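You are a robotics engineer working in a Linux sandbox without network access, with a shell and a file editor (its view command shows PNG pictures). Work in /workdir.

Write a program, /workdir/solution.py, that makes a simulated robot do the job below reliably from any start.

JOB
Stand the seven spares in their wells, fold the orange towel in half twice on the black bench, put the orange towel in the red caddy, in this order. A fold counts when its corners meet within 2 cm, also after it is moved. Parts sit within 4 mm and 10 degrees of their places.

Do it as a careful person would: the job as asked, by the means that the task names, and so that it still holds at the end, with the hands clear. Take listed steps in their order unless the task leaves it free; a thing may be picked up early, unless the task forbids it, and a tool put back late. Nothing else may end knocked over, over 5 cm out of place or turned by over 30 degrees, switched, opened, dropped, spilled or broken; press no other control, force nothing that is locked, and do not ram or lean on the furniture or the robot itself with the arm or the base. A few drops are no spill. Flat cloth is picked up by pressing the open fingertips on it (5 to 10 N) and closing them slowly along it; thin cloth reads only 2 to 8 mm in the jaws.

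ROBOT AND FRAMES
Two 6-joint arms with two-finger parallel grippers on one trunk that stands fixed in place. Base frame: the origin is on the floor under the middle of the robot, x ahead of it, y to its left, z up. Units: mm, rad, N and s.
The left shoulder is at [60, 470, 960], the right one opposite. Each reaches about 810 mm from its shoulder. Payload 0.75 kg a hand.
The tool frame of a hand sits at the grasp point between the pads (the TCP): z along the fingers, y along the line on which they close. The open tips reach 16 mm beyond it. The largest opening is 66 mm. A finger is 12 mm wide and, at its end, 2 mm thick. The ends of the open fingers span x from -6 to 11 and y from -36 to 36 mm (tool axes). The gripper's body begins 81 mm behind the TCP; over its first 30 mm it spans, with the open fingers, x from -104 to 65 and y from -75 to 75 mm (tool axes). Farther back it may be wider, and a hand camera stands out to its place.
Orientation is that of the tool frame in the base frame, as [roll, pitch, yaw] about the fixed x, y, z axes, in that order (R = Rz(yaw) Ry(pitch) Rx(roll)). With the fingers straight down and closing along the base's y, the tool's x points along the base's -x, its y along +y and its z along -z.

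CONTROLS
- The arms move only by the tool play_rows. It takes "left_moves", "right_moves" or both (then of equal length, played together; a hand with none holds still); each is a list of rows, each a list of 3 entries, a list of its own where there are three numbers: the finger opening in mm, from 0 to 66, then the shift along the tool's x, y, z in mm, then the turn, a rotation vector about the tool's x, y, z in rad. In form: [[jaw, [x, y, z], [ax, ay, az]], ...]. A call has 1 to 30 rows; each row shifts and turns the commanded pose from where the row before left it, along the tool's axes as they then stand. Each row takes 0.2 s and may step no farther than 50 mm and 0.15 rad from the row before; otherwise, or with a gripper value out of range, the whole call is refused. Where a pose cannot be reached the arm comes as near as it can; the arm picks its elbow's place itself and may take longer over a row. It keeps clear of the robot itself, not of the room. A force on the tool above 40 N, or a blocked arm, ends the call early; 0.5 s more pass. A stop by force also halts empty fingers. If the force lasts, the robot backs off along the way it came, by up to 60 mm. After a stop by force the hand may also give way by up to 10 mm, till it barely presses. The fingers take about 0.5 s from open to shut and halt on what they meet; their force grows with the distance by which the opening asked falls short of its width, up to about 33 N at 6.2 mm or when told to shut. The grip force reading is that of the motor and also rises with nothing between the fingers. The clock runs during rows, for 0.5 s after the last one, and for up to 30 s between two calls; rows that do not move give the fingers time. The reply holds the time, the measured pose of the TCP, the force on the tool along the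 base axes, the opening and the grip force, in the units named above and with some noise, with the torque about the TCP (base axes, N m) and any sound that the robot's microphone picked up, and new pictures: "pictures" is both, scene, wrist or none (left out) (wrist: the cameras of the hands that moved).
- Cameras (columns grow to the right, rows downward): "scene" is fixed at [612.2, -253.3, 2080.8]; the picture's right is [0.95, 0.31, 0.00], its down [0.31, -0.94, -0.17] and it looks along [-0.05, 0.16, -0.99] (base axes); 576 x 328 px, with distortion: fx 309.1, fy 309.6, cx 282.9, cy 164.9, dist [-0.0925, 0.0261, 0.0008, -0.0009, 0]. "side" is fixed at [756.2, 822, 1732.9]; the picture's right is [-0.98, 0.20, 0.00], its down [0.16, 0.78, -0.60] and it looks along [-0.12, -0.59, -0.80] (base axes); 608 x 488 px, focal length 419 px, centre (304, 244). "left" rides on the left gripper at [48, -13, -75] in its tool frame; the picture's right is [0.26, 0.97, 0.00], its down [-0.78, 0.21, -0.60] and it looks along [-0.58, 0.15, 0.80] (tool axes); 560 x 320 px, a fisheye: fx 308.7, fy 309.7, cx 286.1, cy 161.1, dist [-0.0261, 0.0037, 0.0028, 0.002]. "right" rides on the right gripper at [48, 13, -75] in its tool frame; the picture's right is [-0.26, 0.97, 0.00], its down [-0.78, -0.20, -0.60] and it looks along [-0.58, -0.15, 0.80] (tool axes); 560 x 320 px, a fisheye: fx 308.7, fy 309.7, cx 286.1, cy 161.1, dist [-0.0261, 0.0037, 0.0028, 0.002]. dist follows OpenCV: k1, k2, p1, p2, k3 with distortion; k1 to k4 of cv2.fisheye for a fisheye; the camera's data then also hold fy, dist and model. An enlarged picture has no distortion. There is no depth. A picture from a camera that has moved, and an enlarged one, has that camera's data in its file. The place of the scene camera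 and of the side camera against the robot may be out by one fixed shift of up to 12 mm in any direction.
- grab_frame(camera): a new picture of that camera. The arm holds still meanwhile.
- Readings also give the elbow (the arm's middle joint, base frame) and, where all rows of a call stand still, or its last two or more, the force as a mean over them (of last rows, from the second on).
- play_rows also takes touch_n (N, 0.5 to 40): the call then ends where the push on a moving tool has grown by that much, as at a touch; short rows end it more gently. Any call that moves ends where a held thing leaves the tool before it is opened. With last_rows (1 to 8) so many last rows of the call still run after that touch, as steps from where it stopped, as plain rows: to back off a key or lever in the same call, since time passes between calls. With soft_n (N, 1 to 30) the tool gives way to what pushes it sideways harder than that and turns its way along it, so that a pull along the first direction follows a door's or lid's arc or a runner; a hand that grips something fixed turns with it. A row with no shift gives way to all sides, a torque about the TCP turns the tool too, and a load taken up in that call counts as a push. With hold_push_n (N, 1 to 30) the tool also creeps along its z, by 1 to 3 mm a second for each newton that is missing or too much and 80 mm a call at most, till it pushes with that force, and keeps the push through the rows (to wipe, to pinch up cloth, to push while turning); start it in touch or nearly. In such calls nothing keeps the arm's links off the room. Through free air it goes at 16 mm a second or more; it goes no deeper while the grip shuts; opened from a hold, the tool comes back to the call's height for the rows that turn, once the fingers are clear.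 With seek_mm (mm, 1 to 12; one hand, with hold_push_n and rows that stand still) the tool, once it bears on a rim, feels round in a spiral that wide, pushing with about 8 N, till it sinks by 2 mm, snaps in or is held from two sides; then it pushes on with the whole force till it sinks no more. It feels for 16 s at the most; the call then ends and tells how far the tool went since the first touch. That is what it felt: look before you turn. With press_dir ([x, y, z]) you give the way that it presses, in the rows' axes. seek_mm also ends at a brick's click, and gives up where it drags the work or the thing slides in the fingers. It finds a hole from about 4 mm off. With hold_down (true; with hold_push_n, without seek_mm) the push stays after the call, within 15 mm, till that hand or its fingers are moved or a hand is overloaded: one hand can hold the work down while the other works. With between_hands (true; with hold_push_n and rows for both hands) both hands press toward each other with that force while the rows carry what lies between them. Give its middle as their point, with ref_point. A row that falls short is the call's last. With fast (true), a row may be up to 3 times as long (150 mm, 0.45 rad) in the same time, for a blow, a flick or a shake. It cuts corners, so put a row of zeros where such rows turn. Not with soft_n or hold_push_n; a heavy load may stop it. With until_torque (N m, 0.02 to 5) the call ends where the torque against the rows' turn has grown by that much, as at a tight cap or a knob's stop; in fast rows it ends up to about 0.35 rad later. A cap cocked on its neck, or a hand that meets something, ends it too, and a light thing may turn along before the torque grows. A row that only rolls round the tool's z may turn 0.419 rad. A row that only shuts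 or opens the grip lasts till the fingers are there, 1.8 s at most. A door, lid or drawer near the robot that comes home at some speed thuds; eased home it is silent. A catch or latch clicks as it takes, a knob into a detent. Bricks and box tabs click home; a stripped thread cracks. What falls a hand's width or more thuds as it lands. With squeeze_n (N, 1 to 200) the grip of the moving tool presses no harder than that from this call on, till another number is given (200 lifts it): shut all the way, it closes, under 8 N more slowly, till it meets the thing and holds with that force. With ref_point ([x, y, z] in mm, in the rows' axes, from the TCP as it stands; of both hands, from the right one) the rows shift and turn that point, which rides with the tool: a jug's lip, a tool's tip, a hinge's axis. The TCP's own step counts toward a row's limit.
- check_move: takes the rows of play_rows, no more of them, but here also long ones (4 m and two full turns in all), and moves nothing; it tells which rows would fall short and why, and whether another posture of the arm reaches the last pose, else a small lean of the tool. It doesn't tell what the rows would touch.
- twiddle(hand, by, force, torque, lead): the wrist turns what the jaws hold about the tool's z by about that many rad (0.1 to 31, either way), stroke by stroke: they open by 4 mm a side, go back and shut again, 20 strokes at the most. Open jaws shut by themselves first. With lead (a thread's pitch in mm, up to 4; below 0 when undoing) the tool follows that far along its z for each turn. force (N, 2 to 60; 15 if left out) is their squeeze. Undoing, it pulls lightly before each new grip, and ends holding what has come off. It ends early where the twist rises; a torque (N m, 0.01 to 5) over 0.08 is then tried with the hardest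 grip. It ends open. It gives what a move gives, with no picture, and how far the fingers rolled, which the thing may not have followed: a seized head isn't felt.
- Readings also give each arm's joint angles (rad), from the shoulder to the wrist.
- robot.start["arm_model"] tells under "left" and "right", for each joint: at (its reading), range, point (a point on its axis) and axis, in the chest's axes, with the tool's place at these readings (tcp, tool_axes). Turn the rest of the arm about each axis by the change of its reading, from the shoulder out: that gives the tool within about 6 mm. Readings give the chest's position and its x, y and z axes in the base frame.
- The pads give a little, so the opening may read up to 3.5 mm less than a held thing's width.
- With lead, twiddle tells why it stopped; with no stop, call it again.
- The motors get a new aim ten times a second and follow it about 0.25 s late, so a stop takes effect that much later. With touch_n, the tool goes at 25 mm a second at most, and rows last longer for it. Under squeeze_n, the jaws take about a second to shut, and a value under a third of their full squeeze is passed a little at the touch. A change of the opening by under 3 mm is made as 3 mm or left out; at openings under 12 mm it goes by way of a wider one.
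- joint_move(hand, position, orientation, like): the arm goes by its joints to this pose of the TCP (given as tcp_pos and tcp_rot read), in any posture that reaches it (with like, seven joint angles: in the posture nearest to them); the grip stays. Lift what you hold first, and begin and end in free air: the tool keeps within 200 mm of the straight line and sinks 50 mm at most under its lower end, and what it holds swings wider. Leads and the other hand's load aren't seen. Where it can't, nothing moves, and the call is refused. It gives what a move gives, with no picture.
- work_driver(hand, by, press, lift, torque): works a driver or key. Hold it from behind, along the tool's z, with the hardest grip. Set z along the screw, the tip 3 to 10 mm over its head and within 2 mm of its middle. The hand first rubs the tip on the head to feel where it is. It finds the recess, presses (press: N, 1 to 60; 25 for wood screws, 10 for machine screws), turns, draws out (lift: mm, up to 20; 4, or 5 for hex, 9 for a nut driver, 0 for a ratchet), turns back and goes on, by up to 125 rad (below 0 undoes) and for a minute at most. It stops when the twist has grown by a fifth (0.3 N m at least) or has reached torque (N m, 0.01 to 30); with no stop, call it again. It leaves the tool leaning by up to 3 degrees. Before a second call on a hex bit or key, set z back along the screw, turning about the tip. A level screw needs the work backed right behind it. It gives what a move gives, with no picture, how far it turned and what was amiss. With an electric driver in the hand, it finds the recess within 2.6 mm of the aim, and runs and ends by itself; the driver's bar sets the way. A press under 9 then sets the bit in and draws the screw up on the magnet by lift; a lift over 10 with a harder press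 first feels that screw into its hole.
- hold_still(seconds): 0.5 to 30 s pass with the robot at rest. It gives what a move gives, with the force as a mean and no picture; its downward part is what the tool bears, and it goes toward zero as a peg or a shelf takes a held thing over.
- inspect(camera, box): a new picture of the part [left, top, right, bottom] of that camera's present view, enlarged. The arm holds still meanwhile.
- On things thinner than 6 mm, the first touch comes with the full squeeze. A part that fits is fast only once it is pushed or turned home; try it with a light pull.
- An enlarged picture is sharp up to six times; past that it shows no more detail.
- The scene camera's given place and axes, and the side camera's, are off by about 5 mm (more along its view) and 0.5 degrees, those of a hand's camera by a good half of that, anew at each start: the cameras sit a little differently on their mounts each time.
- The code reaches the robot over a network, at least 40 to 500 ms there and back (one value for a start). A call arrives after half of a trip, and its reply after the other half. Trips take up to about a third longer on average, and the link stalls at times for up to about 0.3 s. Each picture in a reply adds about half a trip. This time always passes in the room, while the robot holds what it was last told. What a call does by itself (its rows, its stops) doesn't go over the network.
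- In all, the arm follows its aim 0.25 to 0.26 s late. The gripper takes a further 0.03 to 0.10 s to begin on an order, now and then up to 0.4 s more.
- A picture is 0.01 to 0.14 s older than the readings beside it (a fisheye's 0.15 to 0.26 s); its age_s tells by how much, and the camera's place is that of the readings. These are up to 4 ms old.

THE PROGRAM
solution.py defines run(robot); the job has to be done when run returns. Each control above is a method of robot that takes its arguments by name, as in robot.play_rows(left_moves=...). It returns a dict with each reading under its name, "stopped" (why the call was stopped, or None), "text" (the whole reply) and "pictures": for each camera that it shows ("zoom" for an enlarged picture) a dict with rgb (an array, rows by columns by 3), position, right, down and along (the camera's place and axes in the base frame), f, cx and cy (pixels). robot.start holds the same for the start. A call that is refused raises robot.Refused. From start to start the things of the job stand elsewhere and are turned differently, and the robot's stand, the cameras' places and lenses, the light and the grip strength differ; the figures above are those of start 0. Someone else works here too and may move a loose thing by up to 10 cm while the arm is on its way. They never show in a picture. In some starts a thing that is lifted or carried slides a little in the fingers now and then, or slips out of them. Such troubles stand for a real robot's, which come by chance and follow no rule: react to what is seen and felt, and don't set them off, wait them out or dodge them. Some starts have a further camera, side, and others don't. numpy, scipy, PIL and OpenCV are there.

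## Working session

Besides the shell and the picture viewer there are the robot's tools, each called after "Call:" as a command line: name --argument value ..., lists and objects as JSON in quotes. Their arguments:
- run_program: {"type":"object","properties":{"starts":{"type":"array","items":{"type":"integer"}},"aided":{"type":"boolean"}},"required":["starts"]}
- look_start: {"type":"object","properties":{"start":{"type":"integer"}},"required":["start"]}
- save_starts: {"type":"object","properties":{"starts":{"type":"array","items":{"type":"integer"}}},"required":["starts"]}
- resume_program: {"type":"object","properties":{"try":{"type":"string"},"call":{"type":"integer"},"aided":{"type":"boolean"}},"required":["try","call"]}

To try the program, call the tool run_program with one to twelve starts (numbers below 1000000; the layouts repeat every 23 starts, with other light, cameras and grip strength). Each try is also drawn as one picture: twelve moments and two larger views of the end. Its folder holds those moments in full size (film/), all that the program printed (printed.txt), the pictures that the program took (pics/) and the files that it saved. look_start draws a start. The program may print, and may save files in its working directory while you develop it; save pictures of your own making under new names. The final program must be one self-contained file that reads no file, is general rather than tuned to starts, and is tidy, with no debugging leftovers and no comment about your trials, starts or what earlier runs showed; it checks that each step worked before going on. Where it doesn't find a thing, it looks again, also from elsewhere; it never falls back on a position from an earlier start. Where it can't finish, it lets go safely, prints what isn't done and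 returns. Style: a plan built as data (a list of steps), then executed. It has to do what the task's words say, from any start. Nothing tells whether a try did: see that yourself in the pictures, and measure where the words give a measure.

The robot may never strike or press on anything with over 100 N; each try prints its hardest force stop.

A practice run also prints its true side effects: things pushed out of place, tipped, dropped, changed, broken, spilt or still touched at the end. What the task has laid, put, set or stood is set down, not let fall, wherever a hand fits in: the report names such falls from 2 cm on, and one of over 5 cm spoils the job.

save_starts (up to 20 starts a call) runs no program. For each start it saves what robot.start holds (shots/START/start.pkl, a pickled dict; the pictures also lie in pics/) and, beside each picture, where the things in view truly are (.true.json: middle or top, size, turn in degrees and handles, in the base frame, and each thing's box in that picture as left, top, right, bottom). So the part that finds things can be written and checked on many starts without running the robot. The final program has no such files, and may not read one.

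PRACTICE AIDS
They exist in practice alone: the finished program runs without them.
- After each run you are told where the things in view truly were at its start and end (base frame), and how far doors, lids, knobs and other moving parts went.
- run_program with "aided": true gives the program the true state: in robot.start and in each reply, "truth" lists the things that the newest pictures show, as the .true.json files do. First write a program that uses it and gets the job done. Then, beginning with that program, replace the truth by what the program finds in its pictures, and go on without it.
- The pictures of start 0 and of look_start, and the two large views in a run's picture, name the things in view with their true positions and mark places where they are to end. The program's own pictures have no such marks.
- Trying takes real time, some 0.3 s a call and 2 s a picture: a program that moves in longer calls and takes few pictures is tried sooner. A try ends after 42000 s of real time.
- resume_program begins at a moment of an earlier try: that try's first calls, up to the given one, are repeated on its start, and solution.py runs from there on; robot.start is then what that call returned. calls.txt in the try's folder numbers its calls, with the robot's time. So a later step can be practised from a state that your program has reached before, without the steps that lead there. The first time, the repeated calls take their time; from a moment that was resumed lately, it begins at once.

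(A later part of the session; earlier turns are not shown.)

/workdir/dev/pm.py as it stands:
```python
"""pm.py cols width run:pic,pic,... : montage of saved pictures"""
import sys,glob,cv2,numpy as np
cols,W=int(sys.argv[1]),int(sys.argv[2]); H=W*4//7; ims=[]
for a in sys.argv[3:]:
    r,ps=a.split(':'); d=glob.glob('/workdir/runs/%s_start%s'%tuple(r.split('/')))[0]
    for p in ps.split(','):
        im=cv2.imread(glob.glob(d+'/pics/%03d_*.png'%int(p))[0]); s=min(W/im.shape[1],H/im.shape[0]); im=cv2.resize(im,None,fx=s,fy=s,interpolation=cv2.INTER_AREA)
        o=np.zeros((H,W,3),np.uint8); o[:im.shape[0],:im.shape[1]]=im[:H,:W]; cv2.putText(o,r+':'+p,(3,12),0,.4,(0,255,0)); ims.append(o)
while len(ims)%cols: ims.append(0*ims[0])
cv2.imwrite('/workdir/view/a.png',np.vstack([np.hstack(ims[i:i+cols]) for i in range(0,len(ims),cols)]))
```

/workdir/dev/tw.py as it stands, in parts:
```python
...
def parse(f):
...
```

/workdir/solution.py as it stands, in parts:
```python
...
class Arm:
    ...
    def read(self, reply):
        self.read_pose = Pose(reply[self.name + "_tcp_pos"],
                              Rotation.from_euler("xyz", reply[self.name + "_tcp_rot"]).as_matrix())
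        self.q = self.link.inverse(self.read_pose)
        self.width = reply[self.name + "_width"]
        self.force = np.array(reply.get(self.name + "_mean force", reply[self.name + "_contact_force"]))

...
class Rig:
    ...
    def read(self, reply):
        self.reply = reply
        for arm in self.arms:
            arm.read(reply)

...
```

View /workdir/view/c1.png

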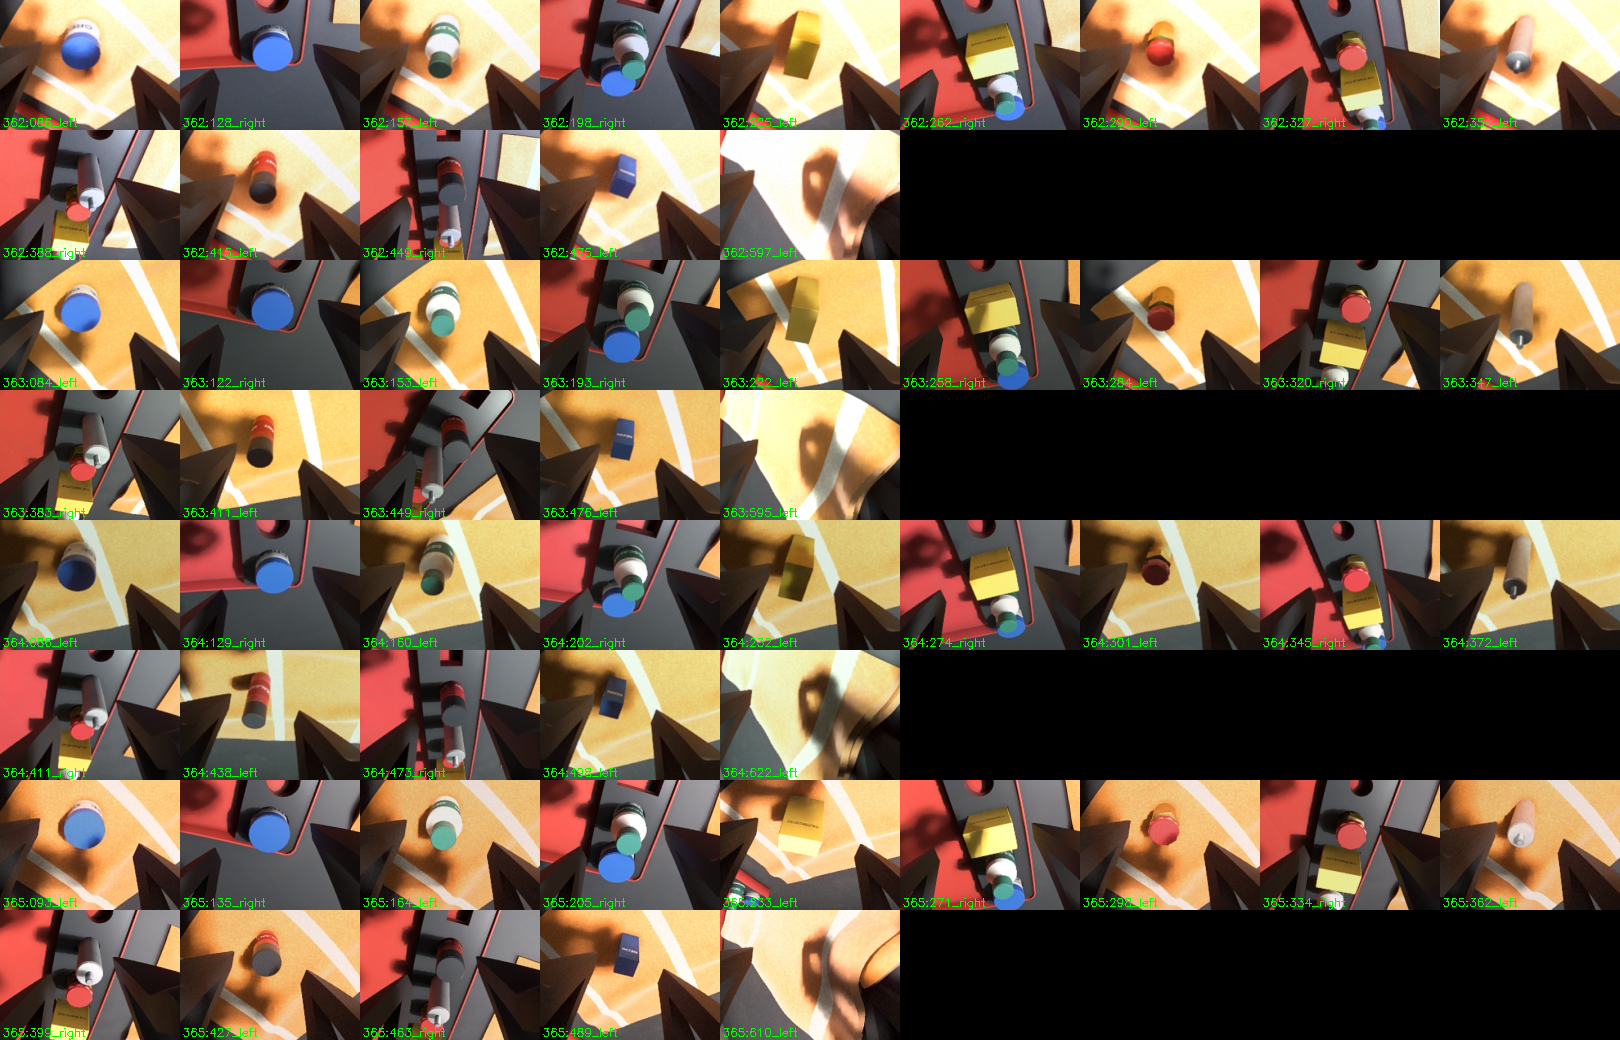

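View /workdir/view/c2.png

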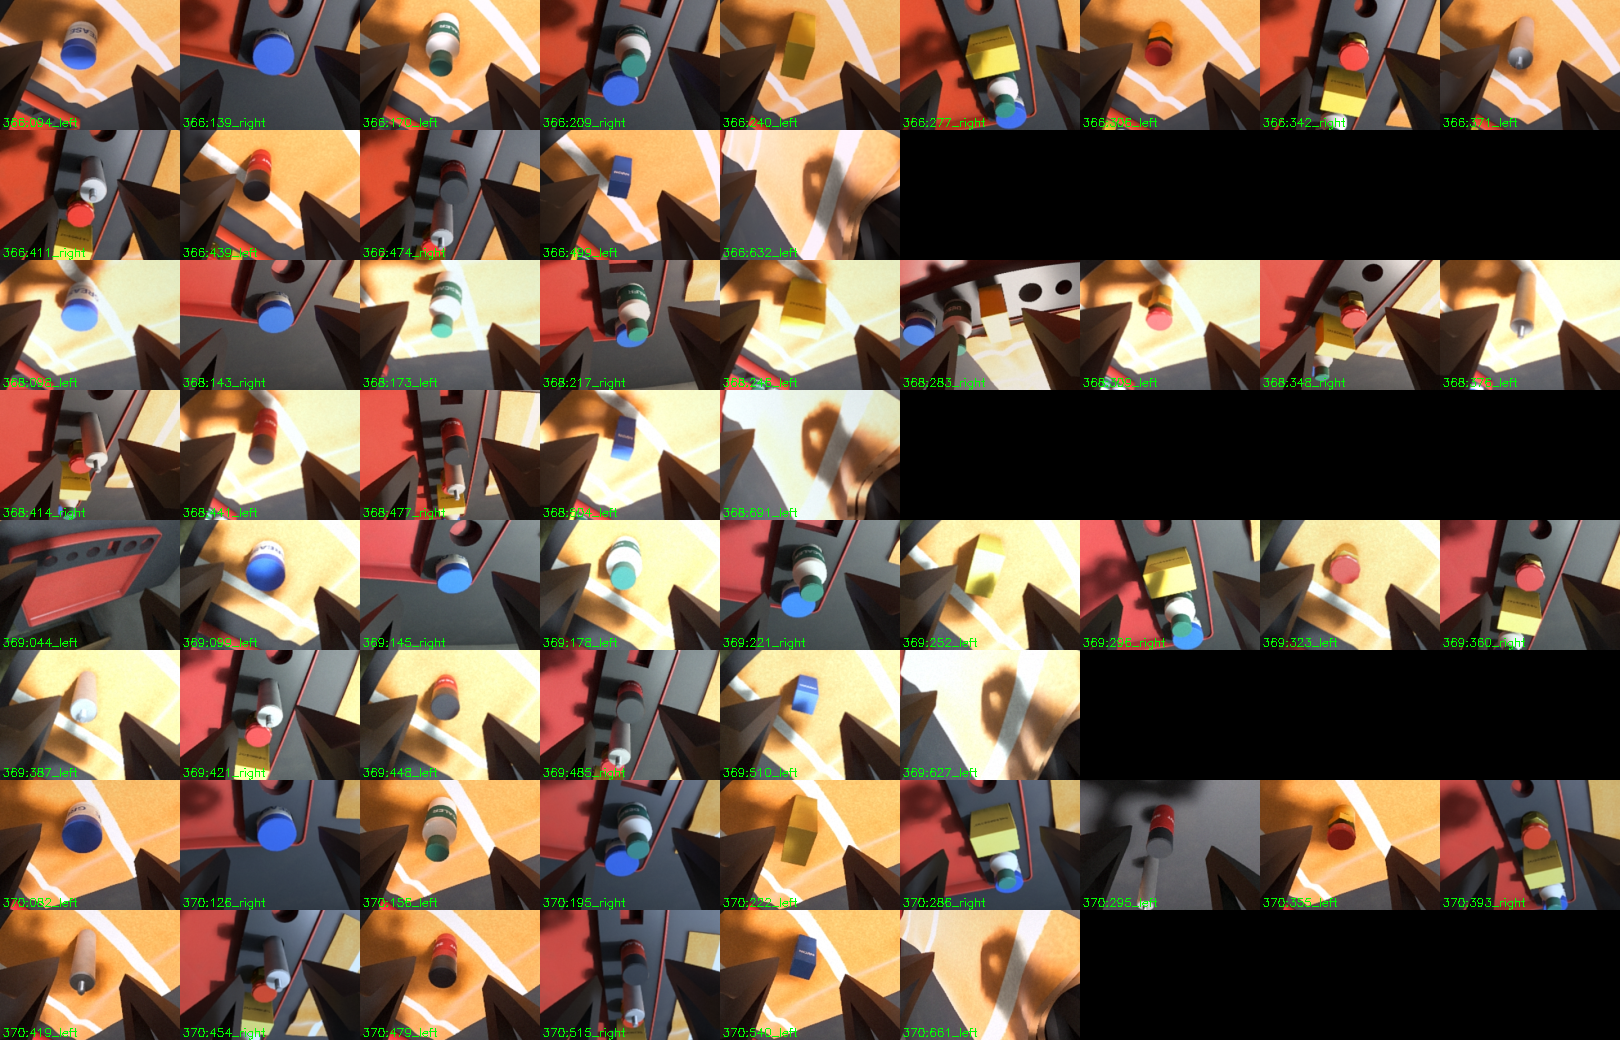

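View /workdir/view/c3.png

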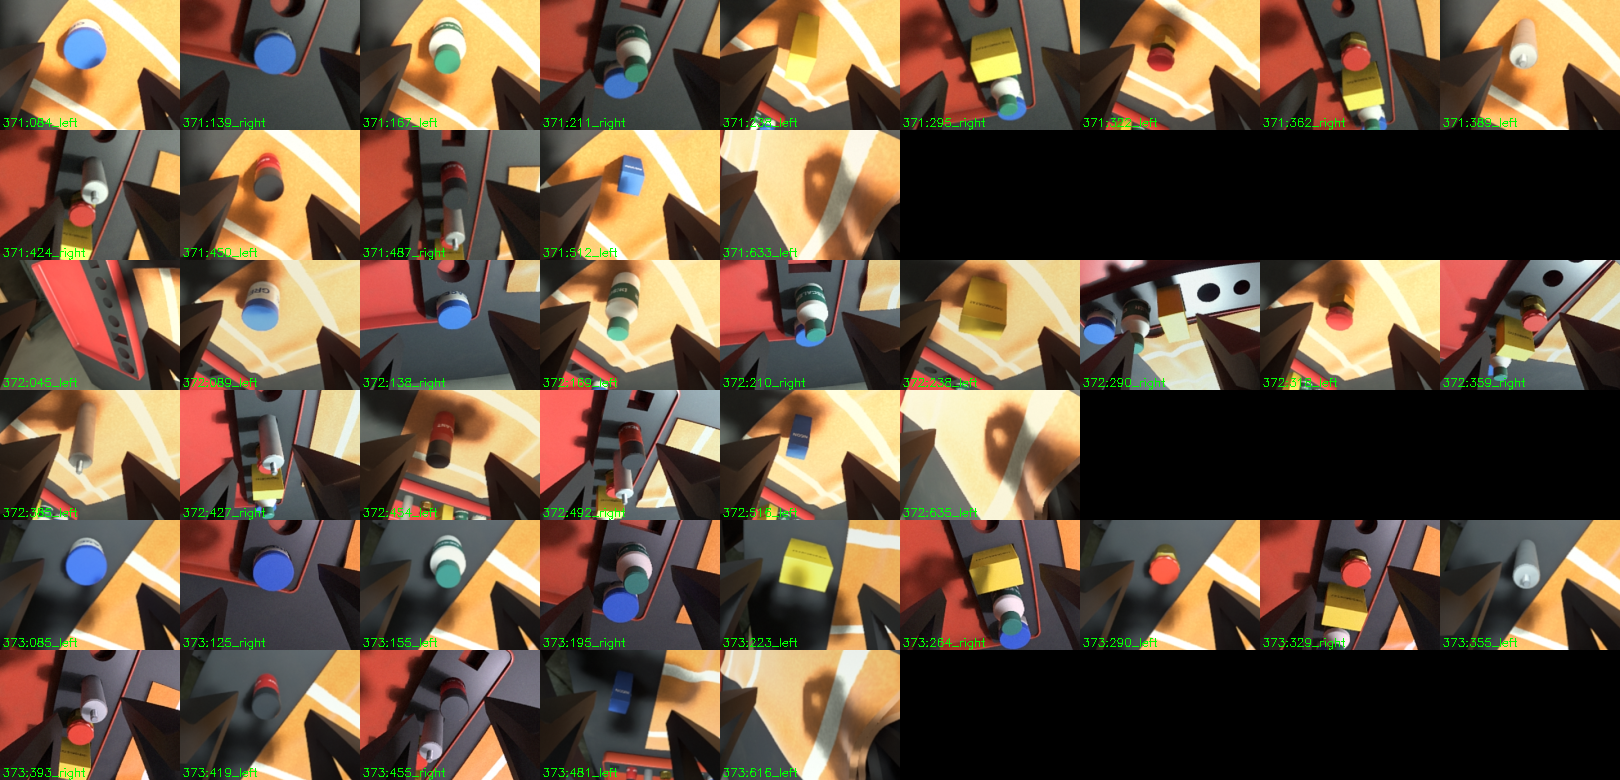

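```bash
cd /workdir && args=""; for s in $(seq 362 373); do n=$(ls runs/178_start$s/pics | grep 'zoom.png' | cut -d_ -f1 | sort -n | tail -1); args="$args 178/$s:$n"; cmp -s solution.py runs/178_start$s/solution.py || echo "differs $s"; echo "$s: $(tr '\n' '|' < runs/178_start$s/printed.txt | cut -c1-330)"; done; python3 dev/pm.py 3 532 $args && cp view/a.png view/end178.png; grep -n "^import\|^from\|open(\|truth\|pickle\|imwrite\|np.load\|np.save" solution.py; tail -62 solution.py
```

```text
362: The job is done.|
363: The job is done.|
364: The job is done.|
365: The job is done.|
366: The job is done.|
367: While trying to check that all spares stand in their wells: the lamp carton isn't where it was seen|While trying to check that all spares stand in their wells: the lamp carton had to be seated again|While trying to check that all spares stand in their wells: the lamp carton had to be seated again|The job is done.|
368: While trying to fold the towel in half along its length: the fingers hold the towel off its middle|While trying to fold the towel in half across: the towel isn't where it was seen|The job is done.|
369: The job is done.|
370: While trying to stand the drain valve in its well: the drain valve isn't where it was seen|The job is done.|
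371: The job is done.|
372: The job is done.|
373: The job is done.|
5:import collections
6:import contextlib
7:import copy
8:import functools
9:import itertools
10:import math
11:import re
13:import cv2
14:import numpy as np
15:from scipy import ndimage
16:from scipy.linalg import block_diag
17:from scipy.optimize import linear_sum_assignment
18:from scipy.spatial.transform import Rotation

# ---------------------------------------------------------------- the plan

TRIES = 10
Step = collections.namedtuple("Step", "what action arguments", defaults=[()])

PLAN = [
    Step("find the red caddy", find_caddy),
    Step("find the bench and the towel", find_bench),
    Step("calibrate the arms by the caddy", calibrate_arms),
    *[Step(f"stand the {name} in its well", seat_spare, (name,)) for name in SPARES],
    Step("check that all spares stand in their wells", check_seats),
    Step("fold the towel in half along its length", fold_along),
    Step("match the halved towel's corners", match_corners),
    Step("fold the towel in half across", fold_across),
    Step("square the towel's corners", square_corners, ((16, 9), (17, 10))),
    Step("put the towel in the caddy", stow_towel),
    Step("square the towel's corners in the caddy", square_corners, (14.7, 14.7)),
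    Step("check that the spares still stand in their wells", check_spares_stayed),
]


def free_hands(work):
    """Puts down what is held, opens the hands and lifts them clear."""
    holding = [arm for arm in work.arms if arm.least_width]
    if holding and work.held:
        lay_aside(work)
    elif holding:
        with contextlib.suppress(Mishap):
            lower_towel(work, holding)
    work.held = None
    for arm in work.arms:
        if arm.jaw < arm.width + 3:
            work.rig.grip([arm], min(max(arm.width + 2 * FINGER_GAP, 30), OPEN), 2)
    for arm in work.arms:
        rise(work, arm)


def carry_out(work, step):
    """Does a step; after a mishap, frees the hands and tries it again."""
    for work.attempt in range(TRIES):
        try:
            if work.attempt:
                free_hands(work)
            return step.action(work, *step.arguments)
        except (Mishap, ValueError, cv2.error, work.rig.robot.Refused) as mishap:
            print(f"While trying to {step.what}: {mishap}")
    raise Unfinished(f"it went wrong {TRIES} times")


def run(robot):
    work = Workplace(robot)
    for index, step in enumerate(PLAN):
        try:
            carry_out(work, step)
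        except Unfinished as reason:
            with contextlib.suppress(Unfinished, Mishap, robot.Refused):
                free_hands(work)
                work.rig.park(*work.rig.arms)
            print(f"Stopped: {reason}. Not done: {'; '.join(step.what for step in PLAN[index:])}.")
            return
    print("The job is done.")
```

View /workdir/view/end178.png

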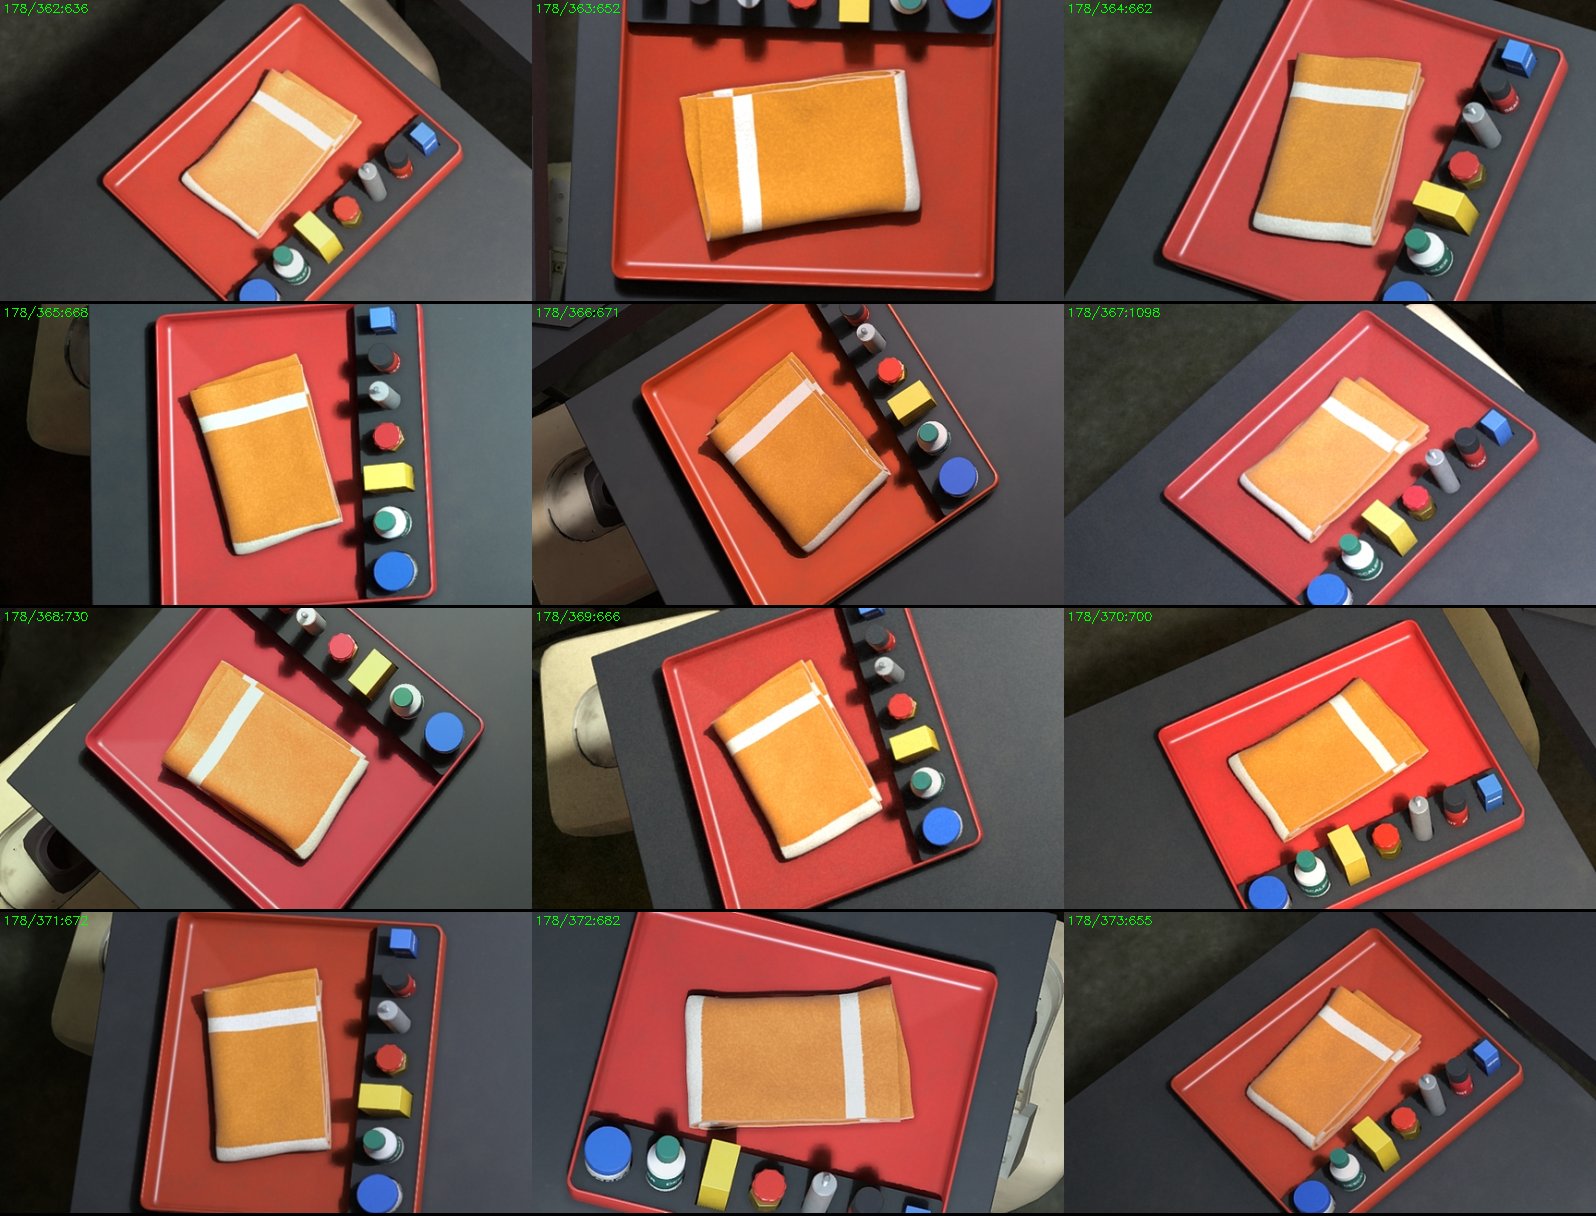

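```bash
cd /workdir && args=""; for s in 363 366 368 369 372; do n=$(ls runs/178_start$s/pics | grep 'right.png' | cut -d_ -f1 | sort -n | tail -1); args="$args 178/$s:$n"; done; python3 dev/pm.py 3 480 $args && cp view/a.png view/lamp178.png; cmp solution.py dev/final_v9.py && python3 -c "import ast;ast.parse(open('solution.py').read());print('ok')"
```

```text
ok
```

View /workdir/view/lamp178.png

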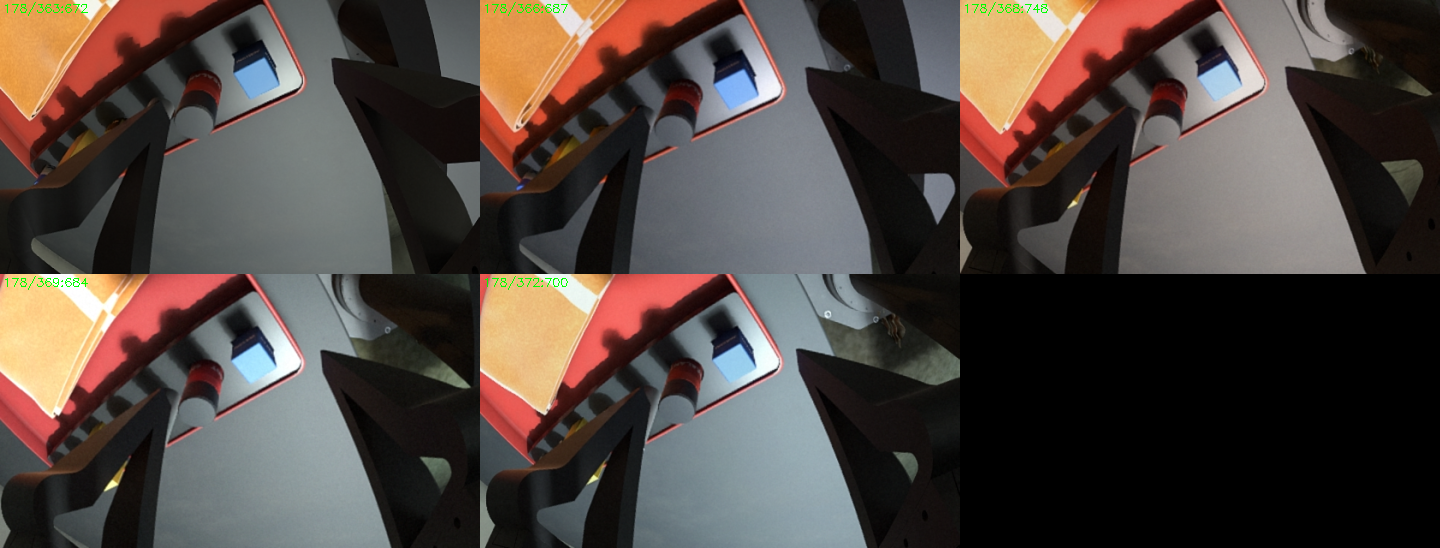

